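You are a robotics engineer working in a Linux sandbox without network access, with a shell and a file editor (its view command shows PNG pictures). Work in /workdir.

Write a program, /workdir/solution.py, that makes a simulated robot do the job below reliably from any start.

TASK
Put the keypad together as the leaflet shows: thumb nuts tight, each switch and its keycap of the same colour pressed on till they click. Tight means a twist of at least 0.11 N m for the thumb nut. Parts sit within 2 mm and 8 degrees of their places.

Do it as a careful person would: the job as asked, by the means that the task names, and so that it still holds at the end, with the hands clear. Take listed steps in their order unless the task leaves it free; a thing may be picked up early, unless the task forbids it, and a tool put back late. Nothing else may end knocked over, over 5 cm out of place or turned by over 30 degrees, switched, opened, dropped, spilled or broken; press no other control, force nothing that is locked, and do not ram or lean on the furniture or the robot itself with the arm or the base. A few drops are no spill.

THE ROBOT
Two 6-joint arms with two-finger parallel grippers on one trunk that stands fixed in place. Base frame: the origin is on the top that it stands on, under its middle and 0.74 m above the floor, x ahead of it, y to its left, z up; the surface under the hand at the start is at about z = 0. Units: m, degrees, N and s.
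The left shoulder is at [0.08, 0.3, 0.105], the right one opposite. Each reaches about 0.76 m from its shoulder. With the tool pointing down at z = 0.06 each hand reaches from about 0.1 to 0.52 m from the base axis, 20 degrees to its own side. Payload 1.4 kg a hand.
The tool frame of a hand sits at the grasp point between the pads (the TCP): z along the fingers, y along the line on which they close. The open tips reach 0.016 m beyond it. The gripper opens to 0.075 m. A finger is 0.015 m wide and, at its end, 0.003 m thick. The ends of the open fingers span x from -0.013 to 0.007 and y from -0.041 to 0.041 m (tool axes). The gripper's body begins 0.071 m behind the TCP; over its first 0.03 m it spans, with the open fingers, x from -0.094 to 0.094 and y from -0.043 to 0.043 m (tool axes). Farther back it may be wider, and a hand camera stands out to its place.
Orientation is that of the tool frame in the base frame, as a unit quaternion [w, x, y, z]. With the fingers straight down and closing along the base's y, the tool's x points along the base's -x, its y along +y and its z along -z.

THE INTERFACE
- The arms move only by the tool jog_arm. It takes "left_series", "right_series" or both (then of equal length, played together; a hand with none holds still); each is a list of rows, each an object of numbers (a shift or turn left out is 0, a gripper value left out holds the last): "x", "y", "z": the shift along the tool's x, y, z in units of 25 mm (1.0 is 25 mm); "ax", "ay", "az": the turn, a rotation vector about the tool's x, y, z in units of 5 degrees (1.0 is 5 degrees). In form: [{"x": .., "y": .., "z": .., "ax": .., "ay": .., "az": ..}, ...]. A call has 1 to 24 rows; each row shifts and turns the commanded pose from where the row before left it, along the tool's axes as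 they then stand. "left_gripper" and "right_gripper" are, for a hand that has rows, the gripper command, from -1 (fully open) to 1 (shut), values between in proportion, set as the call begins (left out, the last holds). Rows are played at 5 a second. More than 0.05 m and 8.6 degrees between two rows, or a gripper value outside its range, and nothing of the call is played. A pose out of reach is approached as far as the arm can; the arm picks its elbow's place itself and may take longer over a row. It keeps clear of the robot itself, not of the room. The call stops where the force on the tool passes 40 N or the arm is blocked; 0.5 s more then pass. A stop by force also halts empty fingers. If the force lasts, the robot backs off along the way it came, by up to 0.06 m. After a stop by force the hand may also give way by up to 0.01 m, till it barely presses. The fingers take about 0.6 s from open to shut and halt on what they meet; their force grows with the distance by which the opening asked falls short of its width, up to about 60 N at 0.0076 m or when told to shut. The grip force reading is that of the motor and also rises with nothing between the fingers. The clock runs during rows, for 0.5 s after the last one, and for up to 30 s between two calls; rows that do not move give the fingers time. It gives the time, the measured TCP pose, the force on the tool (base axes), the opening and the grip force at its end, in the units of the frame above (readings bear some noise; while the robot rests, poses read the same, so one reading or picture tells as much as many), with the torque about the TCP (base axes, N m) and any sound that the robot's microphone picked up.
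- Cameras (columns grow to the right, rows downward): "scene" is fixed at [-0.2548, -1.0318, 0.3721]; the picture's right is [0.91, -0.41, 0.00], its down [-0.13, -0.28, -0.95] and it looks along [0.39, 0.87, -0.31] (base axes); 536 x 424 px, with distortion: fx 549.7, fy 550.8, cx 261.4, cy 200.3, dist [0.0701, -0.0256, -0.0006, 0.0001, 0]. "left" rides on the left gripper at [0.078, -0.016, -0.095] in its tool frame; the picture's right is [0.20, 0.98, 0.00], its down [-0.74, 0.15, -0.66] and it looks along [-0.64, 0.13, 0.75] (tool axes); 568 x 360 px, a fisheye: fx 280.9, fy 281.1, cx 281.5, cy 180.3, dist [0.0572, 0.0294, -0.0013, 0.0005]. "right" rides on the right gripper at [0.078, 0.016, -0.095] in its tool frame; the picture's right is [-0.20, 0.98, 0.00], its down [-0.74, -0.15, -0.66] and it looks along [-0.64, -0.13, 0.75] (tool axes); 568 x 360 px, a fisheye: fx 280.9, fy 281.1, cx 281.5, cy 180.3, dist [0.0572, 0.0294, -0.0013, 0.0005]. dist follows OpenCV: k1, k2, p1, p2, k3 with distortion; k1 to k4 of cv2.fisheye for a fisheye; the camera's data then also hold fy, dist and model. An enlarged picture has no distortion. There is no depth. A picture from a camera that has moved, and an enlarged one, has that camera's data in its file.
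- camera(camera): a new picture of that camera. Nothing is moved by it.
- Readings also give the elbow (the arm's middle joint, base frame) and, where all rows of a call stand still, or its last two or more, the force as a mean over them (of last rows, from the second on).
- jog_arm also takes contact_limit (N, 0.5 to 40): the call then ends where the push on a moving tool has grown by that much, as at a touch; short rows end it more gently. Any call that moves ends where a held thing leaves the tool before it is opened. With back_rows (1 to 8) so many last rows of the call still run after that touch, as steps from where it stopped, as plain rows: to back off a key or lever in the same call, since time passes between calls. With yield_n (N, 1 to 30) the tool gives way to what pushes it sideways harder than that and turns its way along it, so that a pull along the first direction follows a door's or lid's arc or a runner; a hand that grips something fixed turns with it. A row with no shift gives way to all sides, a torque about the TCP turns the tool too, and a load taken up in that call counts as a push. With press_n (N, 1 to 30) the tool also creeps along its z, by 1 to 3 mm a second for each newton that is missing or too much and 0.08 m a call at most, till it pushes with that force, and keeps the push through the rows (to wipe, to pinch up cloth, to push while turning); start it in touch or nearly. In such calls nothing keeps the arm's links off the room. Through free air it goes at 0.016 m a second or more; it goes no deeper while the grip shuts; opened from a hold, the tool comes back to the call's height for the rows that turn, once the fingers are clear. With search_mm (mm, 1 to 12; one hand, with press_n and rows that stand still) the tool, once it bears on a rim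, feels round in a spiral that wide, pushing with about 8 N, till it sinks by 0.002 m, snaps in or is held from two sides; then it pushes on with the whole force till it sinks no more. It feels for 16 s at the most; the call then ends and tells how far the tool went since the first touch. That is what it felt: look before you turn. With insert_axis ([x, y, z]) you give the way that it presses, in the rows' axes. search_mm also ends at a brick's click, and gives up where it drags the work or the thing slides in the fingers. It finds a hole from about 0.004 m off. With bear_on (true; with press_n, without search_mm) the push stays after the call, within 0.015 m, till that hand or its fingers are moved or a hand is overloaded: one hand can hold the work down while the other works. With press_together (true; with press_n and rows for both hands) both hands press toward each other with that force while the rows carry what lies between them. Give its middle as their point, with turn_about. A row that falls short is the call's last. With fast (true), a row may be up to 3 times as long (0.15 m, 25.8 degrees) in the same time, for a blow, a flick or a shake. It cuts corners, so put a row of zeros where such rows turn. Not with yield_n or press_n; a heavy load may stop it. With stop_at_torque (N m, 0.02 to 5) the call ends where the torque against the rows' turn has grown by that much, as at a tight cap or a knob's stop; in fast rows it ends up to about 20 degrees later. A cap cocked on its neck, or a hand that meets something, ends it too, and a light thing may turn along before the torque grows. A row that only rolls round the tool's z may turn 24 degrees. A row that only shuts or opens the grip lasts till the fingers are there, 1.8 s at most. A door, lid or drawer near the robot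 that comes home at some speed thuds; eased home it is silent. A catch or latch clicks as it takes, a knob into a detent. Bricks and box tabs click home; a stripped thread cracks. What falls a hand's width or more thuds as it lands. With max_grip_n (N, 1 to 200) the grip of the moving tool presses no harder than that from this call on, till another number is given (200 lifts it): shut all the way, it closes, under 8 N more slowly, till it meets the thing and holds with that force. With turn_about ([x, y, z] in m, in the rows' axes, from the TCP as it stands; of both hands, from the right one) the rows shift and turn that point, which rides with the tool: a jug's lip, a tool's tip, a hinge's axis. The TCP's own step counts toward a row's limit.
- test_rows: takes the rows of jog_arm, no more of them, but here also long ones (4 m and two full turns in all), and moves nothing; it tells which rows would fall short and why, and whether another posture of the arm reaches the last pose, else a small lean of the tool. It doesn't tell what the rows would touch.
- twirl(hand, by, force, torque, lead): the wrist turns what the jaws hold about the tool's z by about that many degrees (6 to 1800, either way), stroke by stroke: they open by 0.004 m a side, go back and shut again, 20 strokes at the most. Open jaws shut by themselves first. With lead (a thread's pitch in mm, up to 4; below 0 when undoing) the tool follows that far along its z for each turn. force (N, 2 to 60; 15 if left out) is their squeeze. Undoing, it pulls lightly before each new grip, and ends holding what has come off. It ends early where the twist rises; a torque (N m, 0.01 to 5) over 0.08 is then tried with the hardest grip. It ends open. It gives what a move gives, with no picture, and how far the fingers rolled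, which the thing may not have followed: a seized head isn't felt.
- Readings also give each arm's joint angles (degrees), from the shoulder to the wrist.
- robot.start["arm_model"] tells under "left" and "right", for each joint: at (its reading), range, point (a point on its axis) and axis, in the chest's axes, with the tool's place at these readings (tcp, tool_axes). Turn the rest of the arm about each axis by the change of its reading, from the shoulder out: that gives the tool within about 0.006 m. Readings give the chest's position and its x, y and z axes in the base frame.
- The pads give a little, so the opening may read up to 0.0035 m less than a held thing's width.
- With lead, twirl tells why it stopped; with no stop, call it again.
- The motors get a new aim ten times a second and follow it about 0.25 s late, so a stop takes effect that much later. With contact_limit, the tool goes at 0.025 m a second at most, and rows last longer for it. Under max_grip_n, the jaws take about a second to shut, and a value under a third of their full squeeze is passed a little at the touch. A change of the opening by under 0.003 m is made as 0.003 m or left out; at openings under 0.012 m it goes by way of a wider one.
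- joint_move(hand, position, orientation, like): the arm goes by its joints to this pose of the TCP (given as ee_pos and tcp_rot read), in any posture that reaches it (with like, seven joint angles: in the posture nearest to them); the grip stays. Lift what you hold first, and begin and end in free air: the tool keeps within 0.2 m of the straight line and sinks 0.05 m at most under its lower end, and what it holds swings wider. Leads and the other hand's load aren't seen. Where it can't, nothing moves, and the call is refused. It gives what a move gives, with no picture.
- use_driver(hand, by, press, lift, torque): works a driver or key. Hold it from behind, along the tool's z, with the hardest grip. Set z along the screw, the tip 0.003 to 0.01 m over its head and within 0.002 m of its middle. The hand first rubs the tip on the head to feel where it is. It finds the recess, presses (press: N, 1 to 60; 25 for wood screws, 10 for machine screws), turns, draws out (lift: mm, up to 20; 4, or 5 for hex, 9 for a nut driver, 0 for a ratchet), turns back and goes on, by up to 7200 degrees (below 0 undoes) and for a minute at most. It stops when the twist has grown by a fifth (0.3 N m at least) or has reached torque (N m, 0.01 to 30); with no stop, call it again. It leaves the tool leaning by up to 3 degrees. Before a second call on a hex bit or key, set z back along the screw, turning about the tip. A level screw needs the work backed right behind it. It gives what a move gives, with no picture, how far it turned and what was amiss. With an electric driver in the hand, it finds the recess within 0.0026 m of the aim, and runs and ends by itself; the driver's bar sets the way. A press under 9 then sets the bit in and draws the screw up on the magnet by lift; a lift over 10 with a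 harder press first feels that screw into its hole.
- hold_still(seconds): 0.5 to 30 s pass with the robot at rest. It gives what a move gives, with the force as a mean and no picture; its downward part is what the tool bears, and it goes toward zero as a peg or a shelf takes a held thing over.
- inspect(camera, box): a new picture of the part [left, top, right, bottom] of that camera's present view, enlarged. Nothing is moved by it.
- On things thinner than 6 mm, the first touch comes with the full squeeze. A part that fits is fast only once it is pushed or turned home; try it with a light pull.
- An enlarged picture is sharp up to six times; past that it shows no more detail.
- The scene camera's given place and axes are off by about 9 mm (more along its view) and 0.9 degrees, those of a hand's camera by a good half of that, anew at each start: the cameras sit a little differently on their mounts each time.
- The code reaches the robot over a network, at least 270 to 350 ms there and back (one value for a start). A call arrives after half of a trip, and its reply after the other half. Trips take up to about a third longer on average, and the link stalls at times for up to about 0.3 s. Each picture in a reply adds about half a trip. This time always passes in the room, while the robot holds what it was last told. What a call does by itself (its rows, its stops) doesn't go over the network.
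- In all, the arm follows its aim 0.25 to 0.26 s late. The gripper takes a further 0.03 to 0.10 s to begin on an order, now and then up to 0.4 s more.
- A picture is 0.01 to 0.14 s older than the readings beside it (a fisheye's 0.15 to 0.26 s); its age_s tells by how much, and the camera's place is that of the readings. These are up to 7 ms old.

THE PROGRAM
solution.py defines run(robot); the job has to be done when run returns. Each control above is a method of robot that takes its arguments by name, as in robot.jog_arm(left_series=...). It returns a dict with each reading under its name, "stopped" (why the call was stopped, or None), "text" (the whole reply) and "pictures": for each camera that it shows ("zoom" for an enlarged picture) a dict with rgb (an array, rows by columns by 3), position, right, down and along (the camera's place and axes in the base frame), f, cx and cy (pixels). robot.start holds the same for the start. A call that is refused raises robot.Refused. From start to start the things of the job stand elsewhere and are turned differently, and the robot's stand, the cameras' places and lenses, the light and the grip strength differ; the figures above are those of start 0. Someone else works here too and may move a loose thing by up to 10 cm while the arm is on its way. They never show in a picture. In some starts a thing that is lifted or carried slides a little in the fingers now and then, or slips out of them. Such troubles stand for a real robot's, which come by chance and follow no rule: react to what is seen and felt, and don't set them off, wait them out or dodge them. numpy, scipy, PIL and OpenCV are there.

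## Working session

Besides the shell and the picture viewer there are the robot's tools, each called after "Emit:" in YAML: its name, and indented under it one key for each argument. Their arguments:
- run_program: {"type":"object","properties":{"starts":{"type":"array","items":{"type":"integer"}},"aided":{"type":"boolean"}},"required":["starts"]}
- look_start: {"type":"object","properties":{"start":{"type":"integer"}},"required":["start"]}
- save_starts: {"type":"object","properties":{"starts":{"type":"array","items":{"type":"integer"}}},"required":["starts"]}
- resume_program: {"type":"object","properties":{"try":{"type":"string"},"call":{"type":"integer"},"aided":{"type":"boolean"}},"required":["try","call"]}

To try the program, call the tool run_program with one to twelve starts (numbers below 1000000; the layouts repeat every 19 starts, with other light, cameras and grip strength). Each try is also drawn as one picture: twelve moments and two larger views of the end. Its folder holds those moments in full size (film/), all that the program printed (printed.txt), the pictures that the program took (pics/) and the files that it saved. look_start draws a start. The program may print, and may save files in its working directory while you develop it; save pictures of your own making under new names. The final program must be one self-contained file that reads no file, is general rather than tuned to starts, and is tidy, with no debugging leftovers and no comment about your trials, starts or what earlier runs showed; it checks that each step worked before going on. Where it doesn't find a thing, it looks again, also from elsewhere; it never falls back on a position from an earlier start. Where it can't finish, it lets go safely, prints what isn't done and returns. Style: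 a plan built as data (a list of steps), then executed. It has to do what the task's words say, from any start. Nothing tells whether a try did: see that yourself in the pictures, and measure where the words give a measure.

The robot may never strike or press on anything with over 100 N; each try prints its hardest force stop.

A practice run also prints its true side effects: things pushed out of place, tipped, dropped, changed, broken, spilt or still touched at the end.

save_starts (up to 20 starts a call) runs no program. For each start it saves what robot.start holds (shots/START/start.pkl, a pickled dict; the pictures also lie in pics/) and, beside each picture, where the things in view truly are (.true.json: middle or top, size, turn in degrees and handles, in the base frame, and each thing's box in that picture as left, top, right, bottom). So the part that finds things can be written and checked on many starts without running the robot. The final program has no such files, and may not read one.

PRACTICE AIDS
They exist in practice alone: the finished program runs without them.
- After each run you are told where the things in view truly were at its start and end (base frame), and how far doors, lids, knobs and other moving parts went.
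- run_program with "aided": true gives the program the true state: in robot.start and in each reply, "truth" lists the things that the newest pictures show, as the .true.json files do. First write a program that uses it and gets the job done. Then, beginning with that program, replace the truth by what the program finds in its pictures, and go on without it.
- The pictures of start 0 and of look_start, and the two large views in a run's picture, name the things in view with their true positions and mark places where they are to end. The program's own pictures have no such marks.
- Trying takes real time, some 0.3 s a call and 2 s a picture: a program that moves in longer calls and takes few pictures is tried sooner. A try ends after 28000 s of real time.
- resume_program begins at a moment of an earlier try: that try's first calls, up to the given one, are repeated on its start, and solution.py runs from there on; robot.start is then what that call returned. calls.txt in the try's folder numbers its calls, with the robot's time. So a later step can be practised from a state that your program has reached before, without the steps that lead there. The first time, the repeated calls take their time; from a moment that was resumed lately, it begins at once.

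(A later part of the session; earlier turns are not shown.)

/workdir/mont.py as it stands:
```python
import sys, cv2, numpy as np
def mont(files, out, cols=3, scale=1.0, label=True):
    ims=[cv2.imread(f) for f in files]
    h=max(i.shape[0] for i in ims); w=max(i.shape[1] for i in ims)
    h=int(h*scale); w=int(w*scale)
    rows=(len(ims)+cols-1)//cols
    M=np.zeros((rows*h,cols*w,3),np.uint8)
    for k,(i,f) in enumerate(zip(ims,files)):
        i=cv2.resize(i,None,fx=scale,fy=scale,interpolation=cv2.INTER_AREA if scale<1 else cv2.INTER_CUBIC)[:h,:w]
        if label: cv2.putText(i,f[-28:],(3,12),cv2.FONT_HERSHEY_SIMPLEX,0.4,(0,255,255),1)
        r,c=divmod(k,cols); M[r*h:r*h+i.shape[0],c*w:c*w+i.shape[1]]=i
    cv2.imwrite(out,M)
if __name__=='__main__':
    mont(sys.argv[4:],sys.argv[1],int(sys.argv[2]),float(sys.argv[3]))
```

View /workdir/v/a.png

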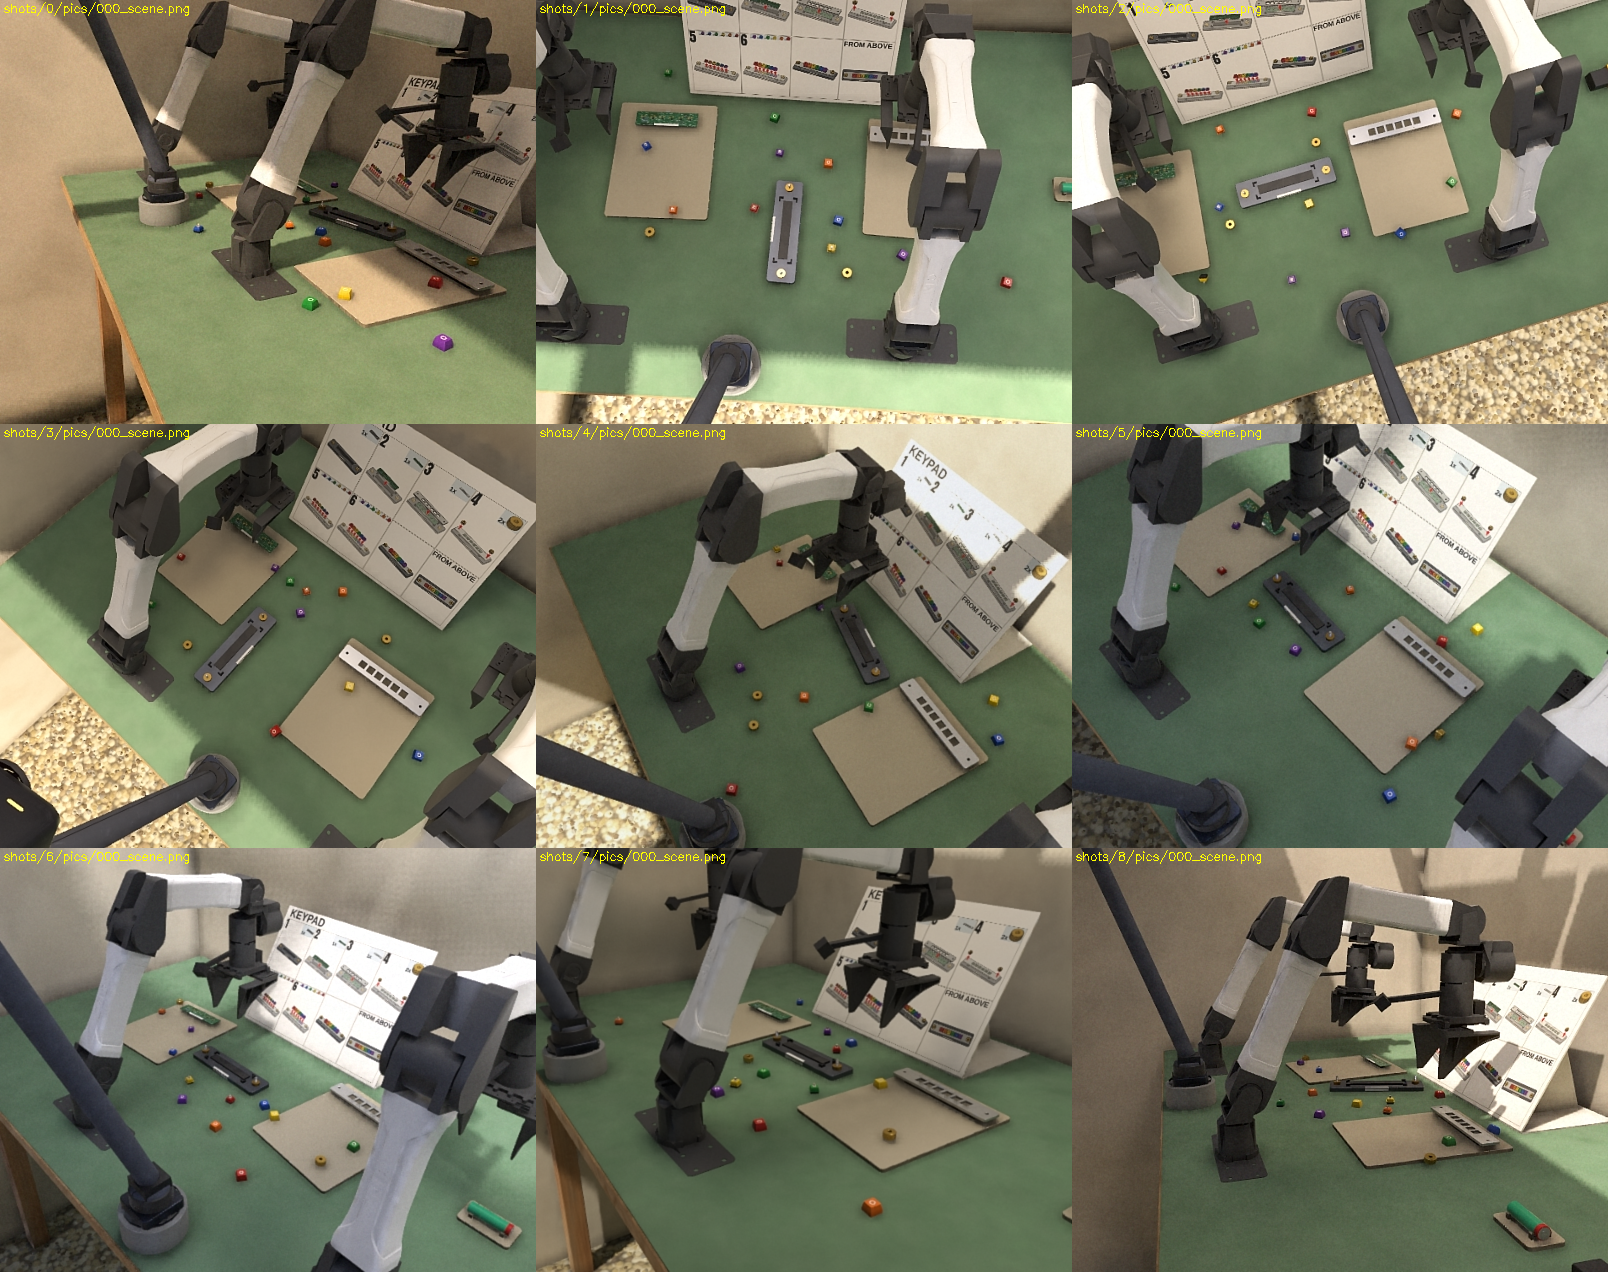

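View /workdir/v/b.png

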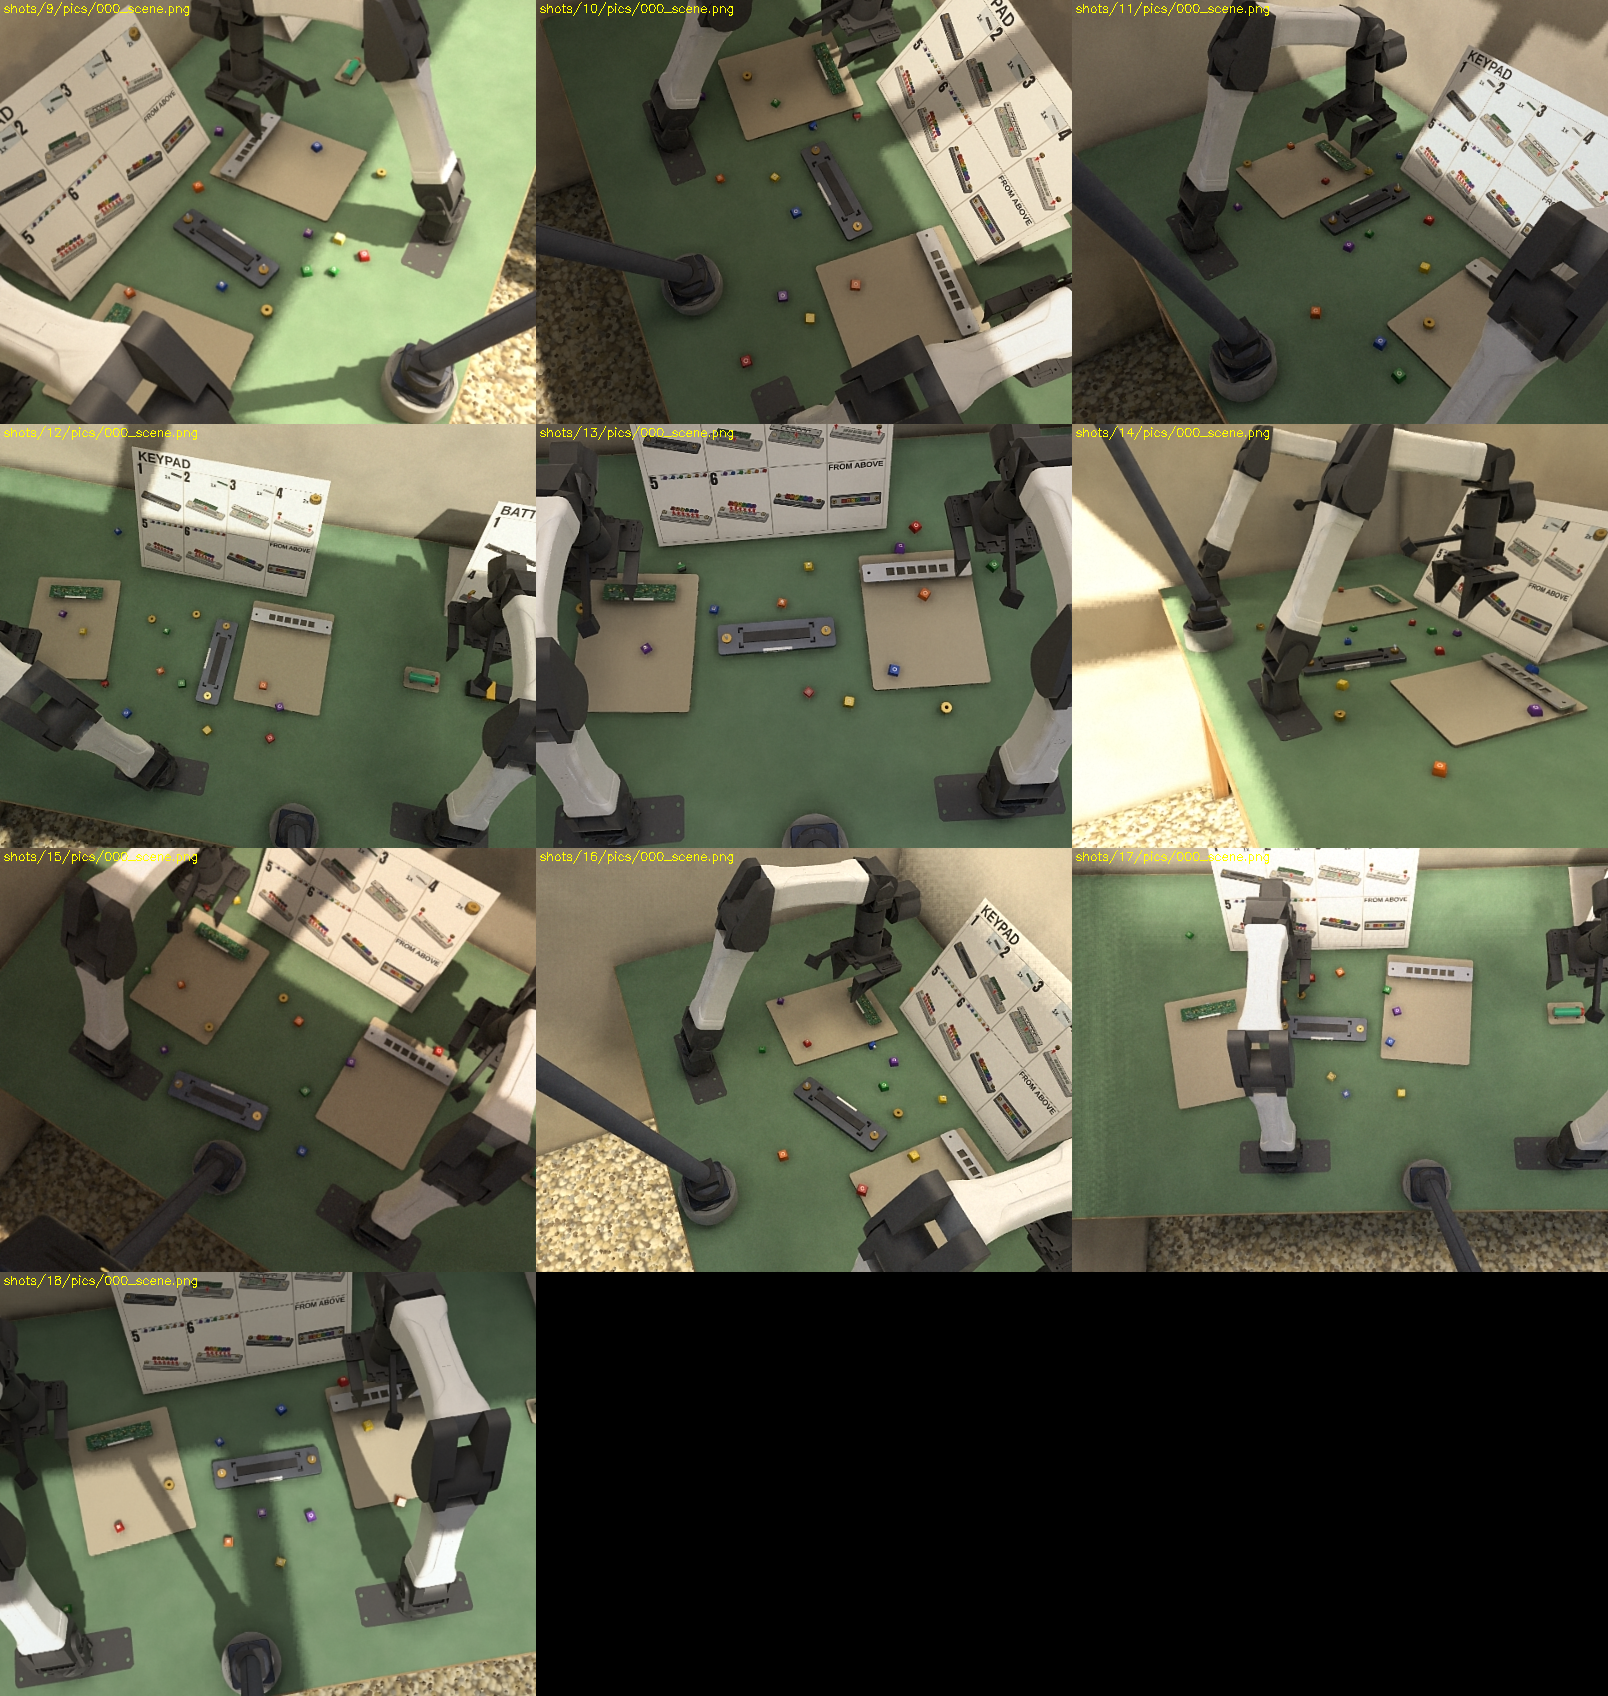

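```bash
cd /workdir; cat > solution.py <<'EOF'
import cv2, numpy as np
def run(robot):
    boxes=[[130,20,235,100],[230,35,335,120],[130,95,235,170],[225,105,330,180],[185,185,255,285],[240,170,340,225],[40,145,115,190],[130,175,210,235]]
    for i,b in enumerate(boxes):
        r=robot.inspect(camera='scene',box=b)
        p=r['pictures']['zoom']
        print({k:(v if k!='rgb' else v.shape) for k,v in p.items()}, r['text'], list(r.keys()))
EOF
```

```text
(no output)
```

Emit:
run_program:
  starts: [12]

```text
start 12: the program ran to its end; ended at 5 s after 8 calls; force stops 0; side effects: none; picture: runs/002_start12/film.png
truly, at the start (base frame, m): keypad case middle [0.322, 0.235, 0.015], turned 178.0 degrees; circuit board middle [0.425, 0.607, 0.013], turned -82.0 degrees; switch plate middle [0.45, 0.08, 0.016], turned -90.0 degrees; thumb nut middle [0.425, 0.31, 0.006], turned -26.0 degrees; thumb nut middle [0.392, 0.412, 0.006], turned 137.0 degrees; red switch middle [0.218, 0.475, 0.008], turned 113.0 degrees; orange switch middle [0.273, 0.36, 0.008], turned 126.0 degrees; yellow switch middle [0.331, 0.561, 0.014], turned -171.0 degrees; green switch middle [0.37, 0.37, 0.008], turned 171.0 degrees; blue switch middle [0.608, 0.559, 0.008], turned -131.0 degrees; purple switch middle [0.364, 0.622, 0.014], turned 77.0 degrees; red keycap middle [0.172, 0.081, 0.006], turned -47.0 degrees; orange keycap middle [0.284, 0.118, 0.012], turned -88.0 degrees; yellow keycap middle [0.162, 0.222, 0.006], turned -38.0 degrees; green keycap middle [0.254, 0.304, 0.006], turned 106.0 degrees; blue keycap middle [0.165, 0.409, 0.006], turned -118.0 degrees
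truly, at the end (base frame, m): keypad case middle [0.322, 0.235, 0.015], turned 178.0 degrees; circuit board middle [0.425, 0.607, 0.013], turned -82.0 degrees; switch plate middle [0.45, 0.08, 0.016], turned -90.0 degrees; thumb nut middle [0.425, 0.31, 0.006], turned -26.0 degrees; thumb nut middle [0.392, 0.412, 0.006], turned 137.0 degrees; red switch middle [0.218, 0.475, 0.008], turned 113.0 degrees; orange switch middle [0.273, 0.36, 0.008], turned 126.0 degrees; yellow switch middle [0.331, 0.561, 0.014], turned -171.0 degrees; green switch middle [0.37, 0.37, 0.008], turned 171.0 degrees; blue switch middle [0.608, 0.559, 0.008], turned -131.0 degrees; purple switch middle [0.364, 0.622, 0.014], turned 77.0 degrees; red keycap middle [0.172, 0.081, 0.006], turned -47.0 degrees; orange keycap middle [0.284, 0.118, 0.012], turned -88.0 degrees; yellow keycap middle [0.162, 0.222, 0.006], turned -38.0 degrees; green keycap middle [0.254, 0.304, 0.006], turned 106.0 degrees; blue keycap middle [0.165, 0.409, 0.006], turned -118.0 degrees
25.2, 'cx': 162.3, 'cy': 822.7, 'age_s': 0.021, 'rgb': (421, 536, 3)} 5.03 times; it has an f, cx and cy of its own ['stopped', 'text', '5.03 times; it has an f, cx and cy of its own', 'pictures']
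{'position': array([0.0561, 0.0838, 1.1018]), 'right': array([ 0.1998, -0.9798,  0.    ]), 'down': array([-0.9277, -0.1891, -0.3219]), 'along': array([ 0.3154,  0.0643, -0.9468]), 'f': 2473.8, 'cx': 670.8, 'cy': 556.2, 'age_s': 0.015, 'rgb': (421, 536, 3)} 5.13 times; it has an f, cx and cy of its own ['stopped', 'text', '5.13 times; it has an f, cx and cy of its own', 'pictures']
{'position': array([0.0561, 0.0838, 1.1018]), 'right': array([ 0.1998, -0.9798,  0.    ]), 'down': array([-0.9277, -0.1891, -0.3219]), 'along': array([ 0.3154,  0.0643, -0.9468]), 'f': 2463.9, 'cx': 185.7, 'cy': 504.5, 'age_s': 0.016, 'rgb': (421, 536, 3)} 5.11 times; it has an f, cx and cy of its own ['stopped', 'text', '5.11 times; it has an f, cx and cy of its own', 'pictures']
{'position': array([0.0561, 0.0838, 1.1018]), 'right': array([ 0.1998, -0.9798,  0.    ]), 'down': array([-0.9277, -0.1891, -0.3219]), 'along': array([ 0.3154,  0.0643, -0.9468]), 'f': 2037.0, 'cx': 442.5, 'cy': 64.5, 'age_s': 0.04, 'rgb': (421, 536, 3)} 4.23 times; it has an f, cx and cy of its own ['stopped', 'text', '4.23 times; it has an f, cx and cy of its own', 'pictures']
{'position': array([0.0561, 0.0838, 1.1018]), 'right': array([ 0.1998, -0.9798,  0.    ]), 'down': array([-0.9277, -0.1891, -0.3219]), 'along': array([ 0.3154,  0.0643, -0.9468]), 'f': 2588.3, 'cx': 114.8, 'cy': 225.4, 'age_s': 0.044, 'rgb': (421, 536, 3)} 5.37 times; it has an f, cx and cy of its own ['stopped', 'text', '5.37 times; it has an f, cx and cy of its own', 'pictures']
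{'position': array([0.0561, 0.0838, 1.1018]), 'right': array([ 0.1998, -0.9798,  0.    ]), 'down': array([-0.9277, -0.1891, -0.3219]), 'along': array([ 0.3154,  0.0643, -0.9468]), 'f': 3529.2, 'cx': 1599.9, 'cy': 447.8, 'age_s': 0.042, 'rgb': (421, 536, 3)} 7.32 times; it has an f, cx and cy of its own ['stopped', 'text', '7.32 times; it has an f, cx and cy of its own', 'pictures']
{'position': array([0.0561, 0.0838, 1.1018]), 'right': array([ 0.1998, -0.9798,  0.    ]), 'down': array([-0.9277, -0.1891, -0.3219]), 'along': array([ 0.3154,  0.0643, -0.9468]), 'f': 3256.6, 'cx': 883.0, 'cy': 178.7, 'age_s': 0.026, 'rgb': (421, 536, 3)} 6.76 times; it has an f, cx and cy of its own ['stopped', 'text', '6.76 times; it has an f, cx and cy of its own', 'pictures']
```

```bash
cd /workdir; ls runs/002_start12 runs/002_start12/*; cat runs/002_start12/calls.txt; python3 mont.py v/a.png 2 1.5 $(ls runs/002_start12/pics/*zoom*.png | head -4);  python3 mont.py v/b.png 2 1.5 $(ls runs/002_start12/pics/*zoom*.png | tail -4)
```

```text
runs/002_start12/calls.txt
runs/002_start12/film.png
runs/002_start12/printed.txt
runs/002_start12/solution.py

runs/002_start12:
calls.txt
film
film.png
pics
printed.txt
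solution.py

runs/002_start12/film:
00_0s.png
01_0s.png
02_0s.png
03_0s.png
04_0s.png
05_0s.png
06_5s.png
07_5s.png
08_5s.png
09_5s.png
10_5s.png
11_5s.png

runs/002_start12/pics:
000_left.json
000_left.png
000_right.json
000_right.png
000_scene.json
000_scene.png
001_zoom.json
001_zoom.png
002_zoom.json
002_zoom.png
003_zoom.json
003_zoom.png
004_zoom.json
004_zoom.png
005_zoom.json
005_zoom.png
006_zoom.json
006_zoom.png
007_zoom.json
007_zoom.png
008_zoom.json
008_zoom.png
1 0.2 s inspect
2 0.8 s inspect
3 1.3 s inspect
4 1.9 s inspect
5 2.5 s inspect
6 3.1 s inspect
7 3.6 s inspect
8 4.2 s inspect
```

View /workdir/v/a.png

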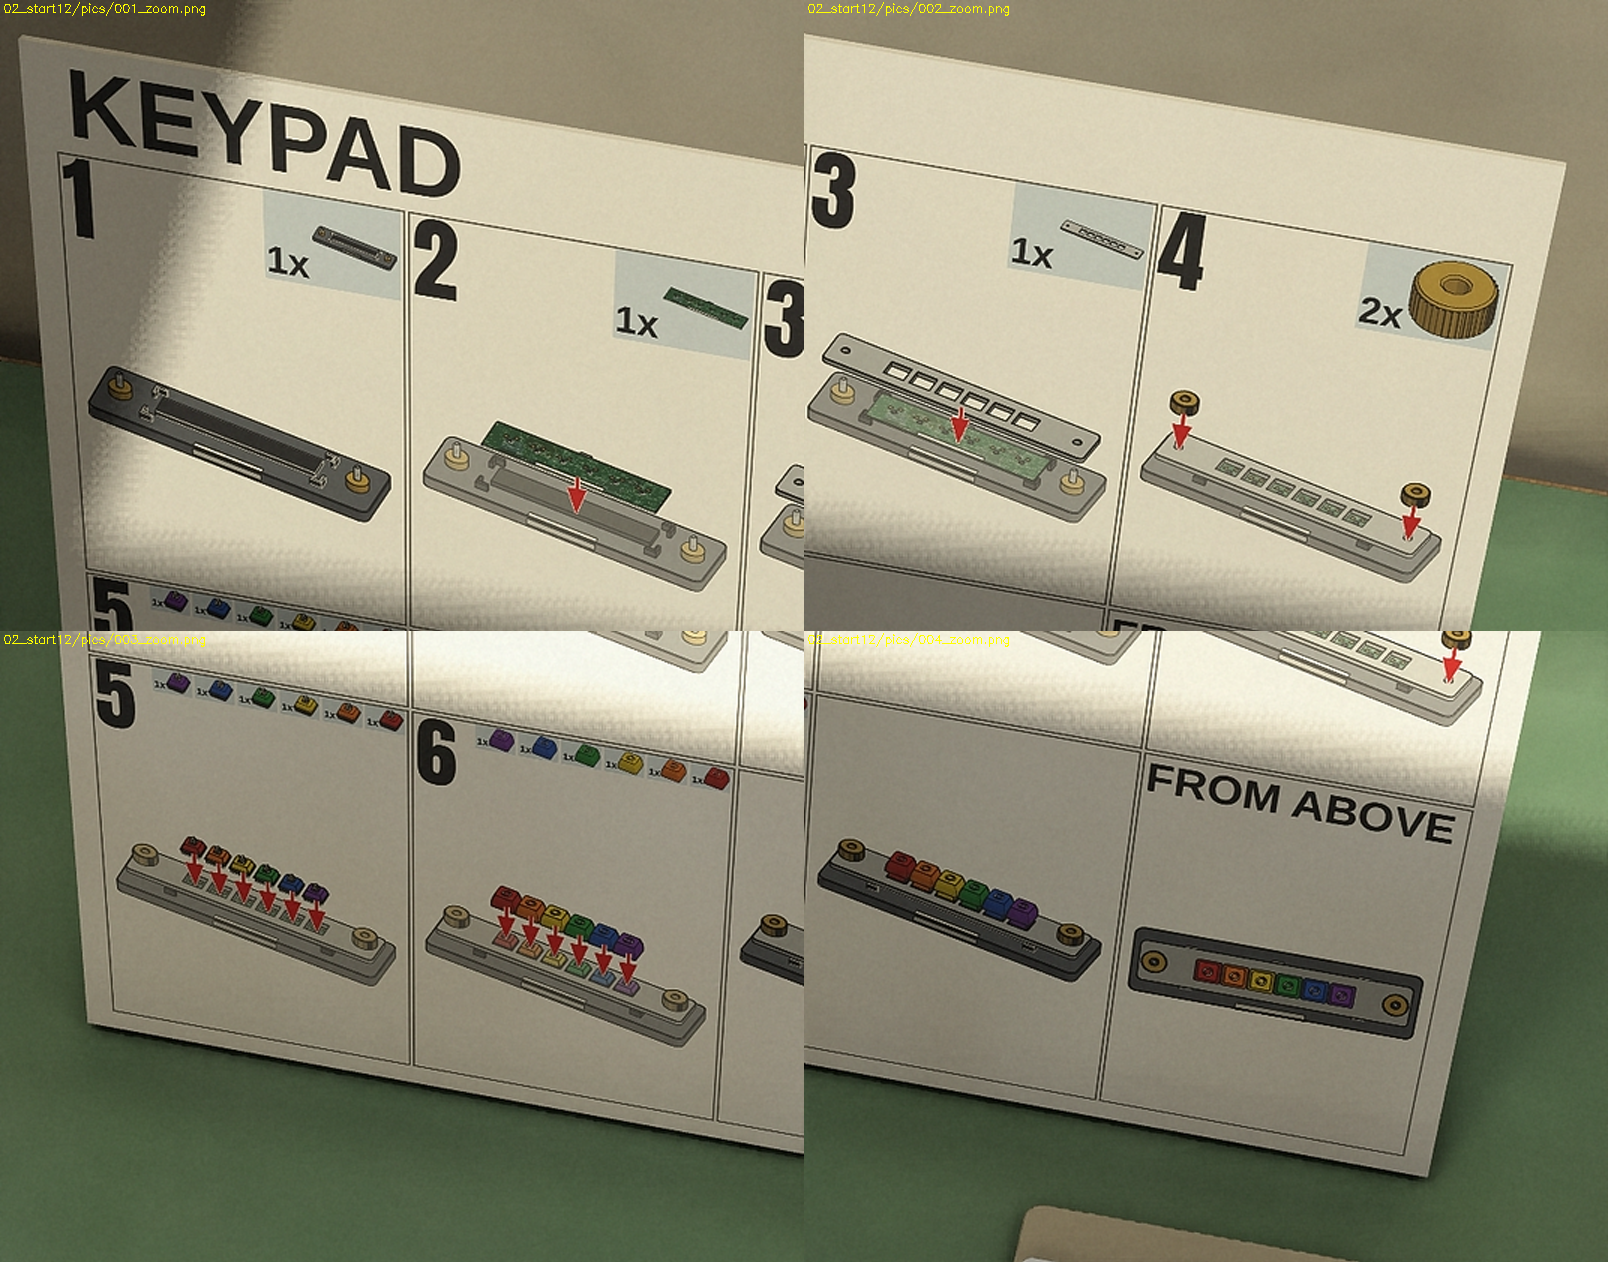

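View /workdir/v/b.png

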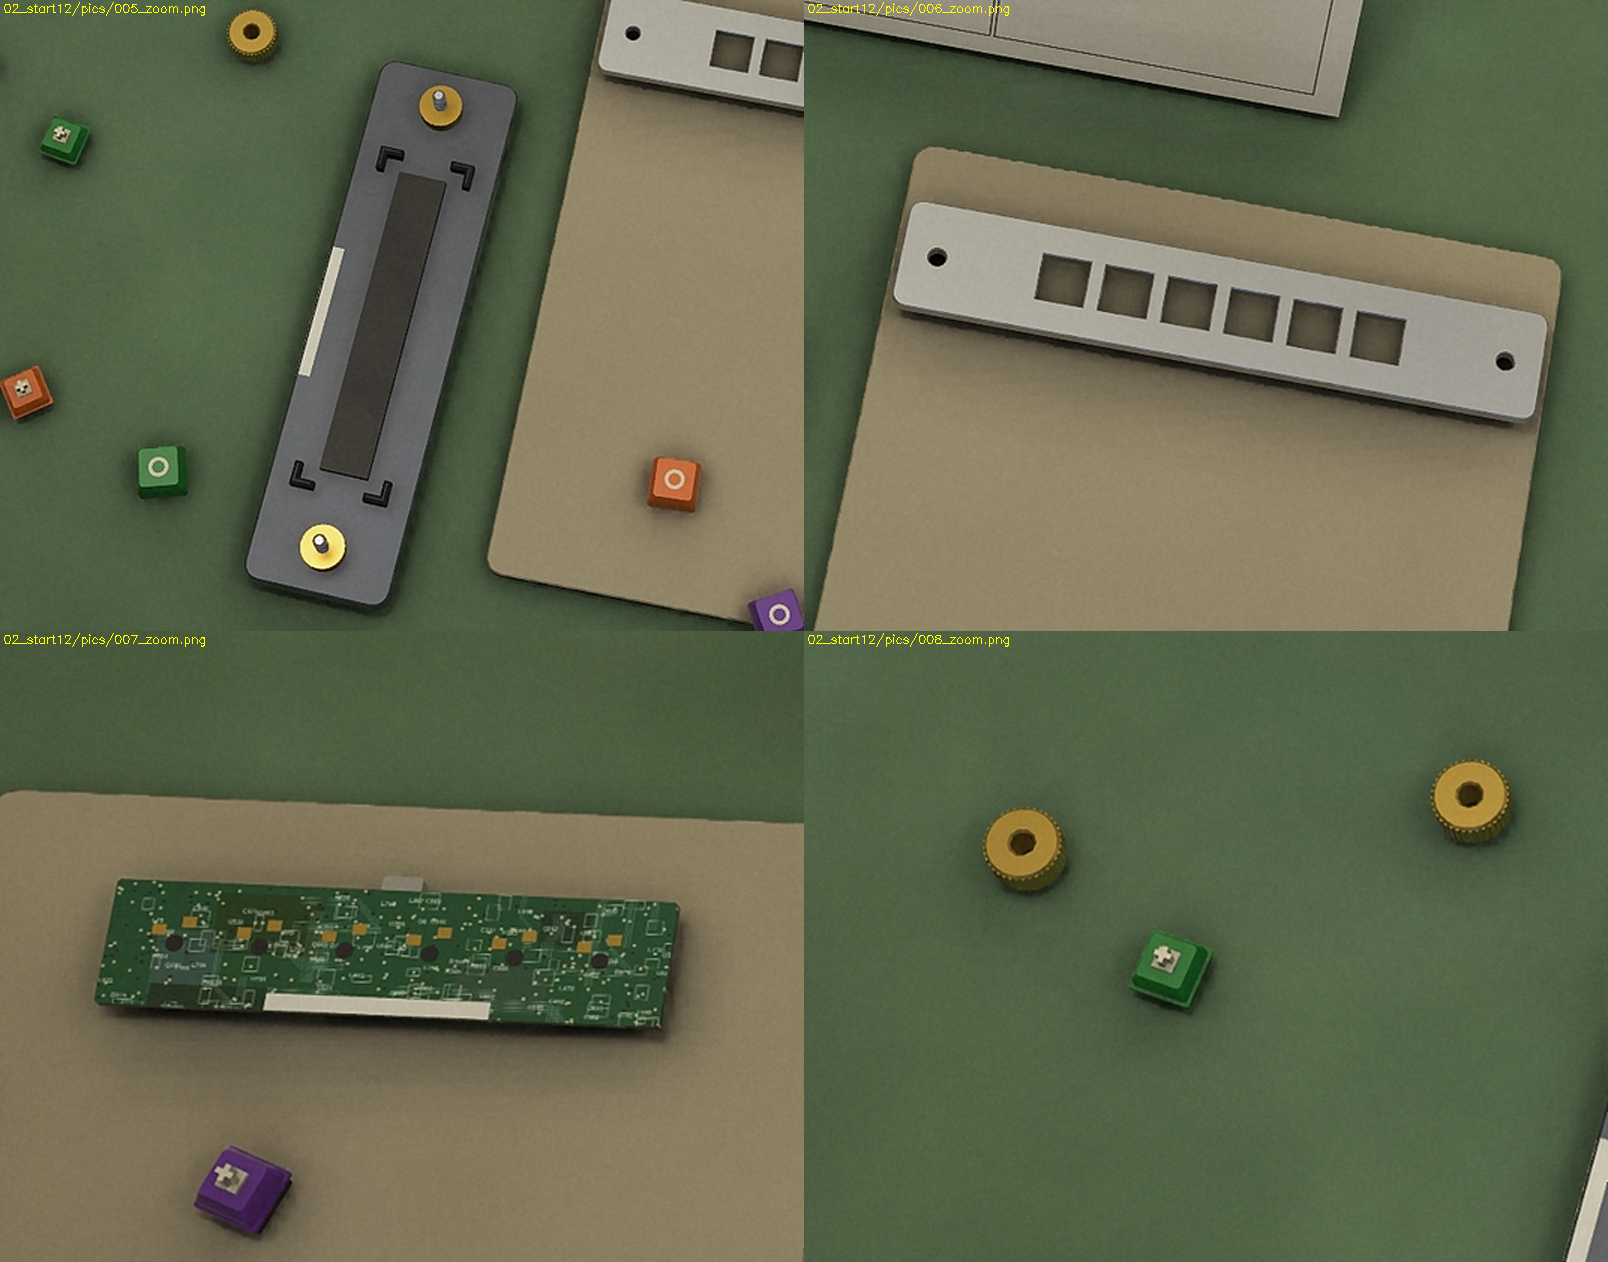

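View /workdir/runs/002_start12/film.png

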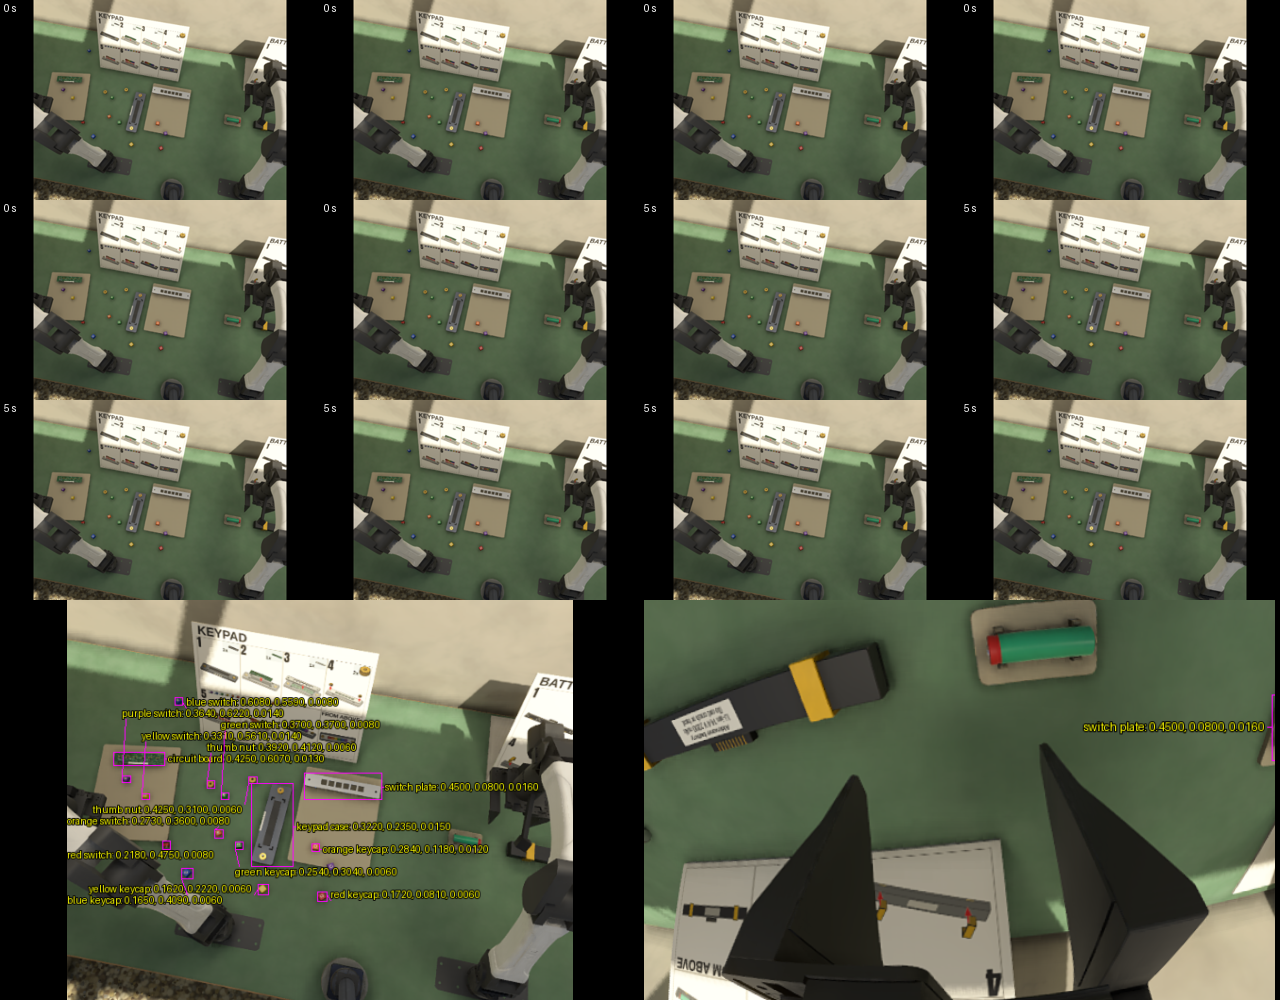

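```bash
cd /workdir; pip list 2>/dev/null | head -40; which gcc g++ cc; python3 --version; cat > solution.py <<'EOF'
import cv2, numpy as np, time, os, sys, pickle
def run(robot):
    print(os.getcwd(), sys.version, [m for m in dir(robot) if not m.startswith('_')])
    def do(name, **k):
        t=time.time()
        try:
            r=getattr(robot,name)(**k)
        except robot.Refused as e:
            print('REFUSED',name,e); return
        print('==',name,k if len(str(k))<200 else str(k)[:200],'real %.2f'%(time.time()-t), list(r.get('pictures',{}).keys()))
        print(r['text'])
        return r
    r=do('jog_arm',left_series=[{'z':-1}]*4)
    print(r.keys())
    do('jog_arm',left_series=[{'z':0}])
    do('jog_arm',left_series=[{'z':0}],left_gripper=1)
    do('hold_still',seconds=0.5)
    do('test_rows',left_series=[{'x':-20}])
    do('test_rows',left_series=[{'x':2}])
    do('joint_move',hand='left',position=[0.3,0.2,0.15],orientation=[0,0,1,0])
    do('camera',camera='left')
    do('inspect',camera='left',box=[200,80,360,200])
EOF
```

```text
Python 3.13.15which: no gcc in (/usr/local/sbin:/usr/local/bin:/usr/sbin:/usr/bin:/sbin:/bin)
which: no g++ in (/usr/local/sbin:/usr/local/bin:/usr/sbin:/usr/bin:/sbin:/bin)
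which: no cc in (/usr/local/sbin:/usr/local/bin:/usr/sbin:/usr/bin:/sbin:/bin)
```

Emit:
run_program:
  starts: [13]

```text
start 13: the program ran to its end; ended at 8 s after 9 calls; force stops 0; side effects: none; picture: runs/003_start13/film.png
truly, at the start (base frame, m): keypad case middle [0.347, 0.037, 0.015], turned -89.0 degrees; circuit board middle [0.444, 0.273, 0.013], turned -95.0 degrees; switch plate middle [0.45, -0.22, 0.016], turned -90.0 degrees; thumb nut middle [0.418, 0.372, 0.012], turned 93.0 degrees; thumb nut middle [0.202, -0.237, 0.006], turned 29.0 degrees; red switch middle [0.244, -0.011, 0.008], turned -43.0 degrees; orange switch middle [0.408, 0.024, 0.008], turned -18.0 degrees; yellow switch middle [0.476, -0.028, 0.008], turned 92.0 degrees; green switch middle [0.489, 0.201, 0.008], turned 20.0 degrees; blue switch middle [0.404, 0.145, 0.008], turned -105.0 degrees; purple switch middle [0.339, 0.262, 0.014], turned -147.0 degrees; red keycap middle [0.542, -0.232, 0.006], turned -55.0 degrees; orange keycap middle [0.405, -0.229, 0.012], turned 142.0 degrees; yellow keycap middle [0.223, -0.077, 0.006], turned 167.0 degrees; green keycap middle [0.454, -0.361, 0.006], turned -50.0 degrees; blue keycap middle [0.271, -0.158, 0.012], turned 162.0 degrees
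truly, at the end (base frame, m): keypad case middle [0.347, 0.037, 0.015], turned -89.0 degrees; circuit board middle [0.444, 0.273, 0.013], turned -95.0 degrees; switch plate middle [0.45, -0.22, 0.016], turned -90.0 degrees; thumb nut middle [0.418, 0.372, 0.012], turned 93.0 degrees; thumb nut middle [0.202, -0.237, 0.006], turned 29.0 degrees; red switch middle [0.244, -0.011, 0.008], turned -43.0 degrees; orange switch middle [0.408, 0.024, 0.008], turned -18.0 degrees; yellow switch middle [0.476, -0.028, 0.008], turned 92.0 degrees; green switch middle [0.489, 0.201, 0.008], turned 20.0 degrees; blue switch middle [0.404, 0.145, 0.008], turned -105.0 degrees; purple switch middle [0.339, 0.262, 0.014], turned -147.0 degrees; red keycap middle [0.542, -0.232, 0.006], turned -55.0 degrees; orange keycap middle [0.405, -0.229, 0.012], turned 142.0 degrees; yellow keycap middle [0.223, -0.077, 0.006], turned 167.0 degrees; green keycap middle [0.454, -0.361, 0.006], turned -50.0 degrees; blue keycap middle [0.271, -0.158, 0.012], turned 162.0 degrees
ght_ft_force: [-0.6, 0.5, 0.0]
right_mean force: [0.23, 0.12, 0.18]
right_torque: [-0.01, 0.0, 0.0]
right_grip_width: 0.075
right_gripper_force: 0.2
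right_joint angles: [0.3, 26.2, 0.0, 71.9, 82.8, 89.9, 0.6]
right_elbow: [0.1971, -0.2988, 0.3422]
left joints allow a turn about the tool's z of: [120.0, -120.0]
chest position: [-0.0001, 0.0001, 0.105]
chest axes: [[1.0, 0.0, 0.0], [0.0, 1.0, 0.0], [0.0, 0.0, 1.0]]
== hold_still {'seconds': 0.5} real 0.63 []
t: 4.6
left_ee_pos: [0.3958, 0.297, 0.1464]
left_tcp_rot: [-0.012, 0.0, 1.0, 0.0]
left_ft_force: [0.0, -0.1, -1.5]
left_mean force: [-0.55, -0.01, -0.48]
left_torque: [-0.04, 0.01, -0.02]
left_grip_width: 0.0
left_gripper_force: 44.0
left_joint angles: [0.4, 26.4, 0.0, 67.4, 87.7, 90.0, 0.4]
left_elbow: [0.197, 0.299, 0.3418]
right_ee_pos: [0.3997, -0.297, 0.1273]
right_tcp_rot: [-0.008, 0.003, 1.0, 0.001]
right_ft_force: [-1.0, 0.2, -0.7]
right_mean force: [0.05, -0.21, 0.31]
right_torque: [0.0, 0.0, 0.0]
right_grip_width: 0.075
right_gripper_force: 0.0
right_joint angles: [0.3, 26.2, 0.0, 71.9, 82.8, 89.9, 0.6]
right_elbow: [0.1971, -0.2988, 0.3422]
chest position: [-0.0001, 0.0001, 0.105]
chest axes: [[1.0, 0.0, 0.0], [0.0, 1.0, 0.0], [0.0, 0.0, 1.0]]
== test_rows {'left_series': [{'x': -20}]} real 0.24 []
left hand would fall short: row 1 (row 1: joint 4 at its end (1 is at the shoulder); short by 0.496 m and 0.0 degrees; no clear posture reaches the last pose from here)
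== test_rows {'left_series': [{'x': 2}]} real 0.21 []
every row is in reach
== joint_move {'hand': 'left', 'position': [0.3, 0.2, 0.15], 'orientation': [0, 0, 1, 0]} real 1.05 []
t: 6.5
left_ee_pos: [0.3016, 0.1991, 0.1496]
left_tcp_rot: [0.0, 0.003, 1.0, -0.003]
left_ft_force: [2.6, -0.2, 2.2]
left_torque: [-0.01, 0.07, -0.05]
left_grip_width: 0.0
left_gripper_force: 43.6
left_joint angles: [19.3, 6.8, 0.0, 91.8, 81.3, 89.7, 19.0]
left_elbow: [0.108, 0.2829, 0.3669]
right_ee_pos: [0.3997, -0.2971, 0.1274]
right_tcp_rot: [-0.008, 0.003, 1.0, 0.001]
right_ft_force: [0.4, 0.2, 0.4]
right_torque: [-0.01, 0.0, 0.0]
right_grip_width: 0.075
right_gripper_force: 0.1
right_joint angles: [0.3, 26.2, 0.0, 71.9, 82.8, 89.9, 0.6]
right_elbow: [0.1961, -0.2993, 0.3419]
chest position: [-0.0001, 0.0001, 0.105]
chest axes: [[1.0, 0.0, 0.0], [0.0, 1.0, 0.0], [0.0, 0.0, 1.0]]
== camera {'camera': 'left'} real 1.14 ['left']
taken
== inspect {'camera': 'left', 'box': [200, 80, 360, 200]} real 1.18 ['zoom']
3.35 times; it has an f, cx and cy of its own
```

```bash
cd /workdir; grep -v '^right_\|^chest' runs/003_start13/printed.txt | head -60; ls runs/003_start13/pics; python3 - <<'EOF'
import pkgutil
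print(sorted(m.name for m in pkgutil.iter_modules() if 'site-packages' in str(m.module_finder)))
EOF
python3 mont.py v/a.png 2 1.4 $(ls runs/003_start13/pics/*.png | tail -4)
```

```text
/workdir/runs/003_start13 3.13.15 (main, Aug  5 2026, 12:25:43) [GCC 15.3.0] ['Refused', 'start']
== jog_arm {'left_series': [{'z': -1}, {'z': -1}, {'z': -1}, {'z': -1}]} real 0.49 []
t: 0.9
left_ee_pos: [0.3965, 0.2968, 0.1468]
left_tcp_rot: [-0.01, 0.0, 1.0, 0.0]
left_ft_force: [0.4, -0.1, -0.6]
left_torque: [0.0, 0.01, 0.03]
left_grip_width: 0.075
left_gripper_force: 0.0
left_joint angles: [0.4, 26.2, 0.0, 67.4, 87.5, 89.9, 0.4]
left_elbow: [0.197, 0.299, 0.3418]
left hand out of reach, approached as far as the arm can: row 1 (row 1: joint 4 at its end (1 is at the shoulder); short by 0.004 m and 0.0 degrees)
left joints allow a turn about the tool's z of: [120.0, -120.0]
dict_keys(['stopped', 'text', 't', 'left_ee_pos', 'left_tcp_rot', 'left_ft_force', 'left_torque', 'left_grip_width', 'left_gripper_force', 'left_joint angles', 'left_elbow', 'left hand out of reach, approached as far as the arm can', 'right_ee_pos', 'right_tcp_rot', 'right_ft_force', 'right_torque', 'right_grip_width', 'right_gripper_force', 'right_joint angles', 'right_elbow', "left joints allow a turn about the tool's z of", 'chest position', 'chest axes', 'pictures'])
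== jog_arm {'left_series': [{'z': 0}]} real 0.48 []
t: 1.9
left_ee_pos: [0.3966, 0.2969, 0.1466]
left_tcp_rot: [-0.01, 0.0, 1.0, 0.0]
left_ft_force: [-0.1, -0.1, 0.5]
left_mean force: [-0.22, -0.24, -0.28]
left_torque: [-0.05, 0.02, 0.03]
left_grip_width: 0.075
left_gripper_force: 0.0
left_joint angles: [0.4, 26.3, 0.0, 67.4, 87.5, 89.9, 0.4]
left_elbow: [0.197, 0.299, 0.3418]
left joints allow a turn about the tool's z of: [120.0, -120.0]
== jog_arm {'left_series': [{'z': 0}], 'left_gripper': 1} real 0.66 []
t: 3.3
left_ee_pos: [0.3958, 0.297, 0.1464]
left_tcp_rot: [-0.012, 0.0, 1.0, 0.0]
left_ft_force: [-0.2, 0.1, -0.5]
left_mean force: [-1.35, -0.13, -0.43]
left_torque: [-0.01, -0.01, -0.03]
left_grip_width: 0.0
left_gripper_force: 43.7
left_joint angles: [0.4, 26.4, 0.0, 67.4, 87.7, 90.0, 0.4]
left_elbow: [0.197, 0.299, 0.3418]
left joints allow a turn about the tool's z of: [120.0, -120.0]
== hold_still {'seconds': 0.5} real 0.63 []
t: 4.6
left_ee_pos: [0.3958, 0.297, 0.1464]
left_tcp_rot: [-0.012, 0.0, 1.0, 0.0]
left_ft_force: [0.0, -0.1, -1.5]
left_mean force: [-0.55, -0.01, -0.48]
left_torque: [-0.04, 0.01, -0.02]
left_grip_width: 0.0
left_gripper_force: 44.0
left_joint angles: [0.4, 26.4, 0.0, 67.4, 87.7, 90.0, 0.4]
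left_elbow: [0.197, 0.299, 0.3418]
== test_rows {'left_series': [{'x': -20}]} real 0.24 []
left hand would fall short: row 1 (row 1: joint 4 at its end (1 is at the shoulder); short by 0.496 m and 0.0 degrees; no clear posture reaches the last pose from here)
== test_rows {'left_series': [{'x': 2}]} real 0.21 []
every row is in reach
== joint_move {'hand': 'left', 'position': [0.3, 0.2, 0.15], 'orientation': [0, 0, 1, 0]} real 1.05 []
t: 6.5
left_ee_pos: [0.3016, 0.1991, 0.1496]
left_tcp_rot: [0.0, 0.003, 1.0, -0.003]
left_ft_force: [2.6, -0.2, 2.2]
left_torque: [-0.01, 0.07, -0.05]
left_grip_width: 0.0
000_left.json
000_left.png
000_right.json
000_right.png
000_scene.json
000_scene.png
009_left.json
009_left.png
010_zoom.json
010_zoom.png
['OpenGL', 'PIL', 'absl', 'etils', 'fsspec', 'glfw', 'importlib_resources', 'mujoco', 'numpy', 'scipy', 'typing_extensions', 'zipp']
```

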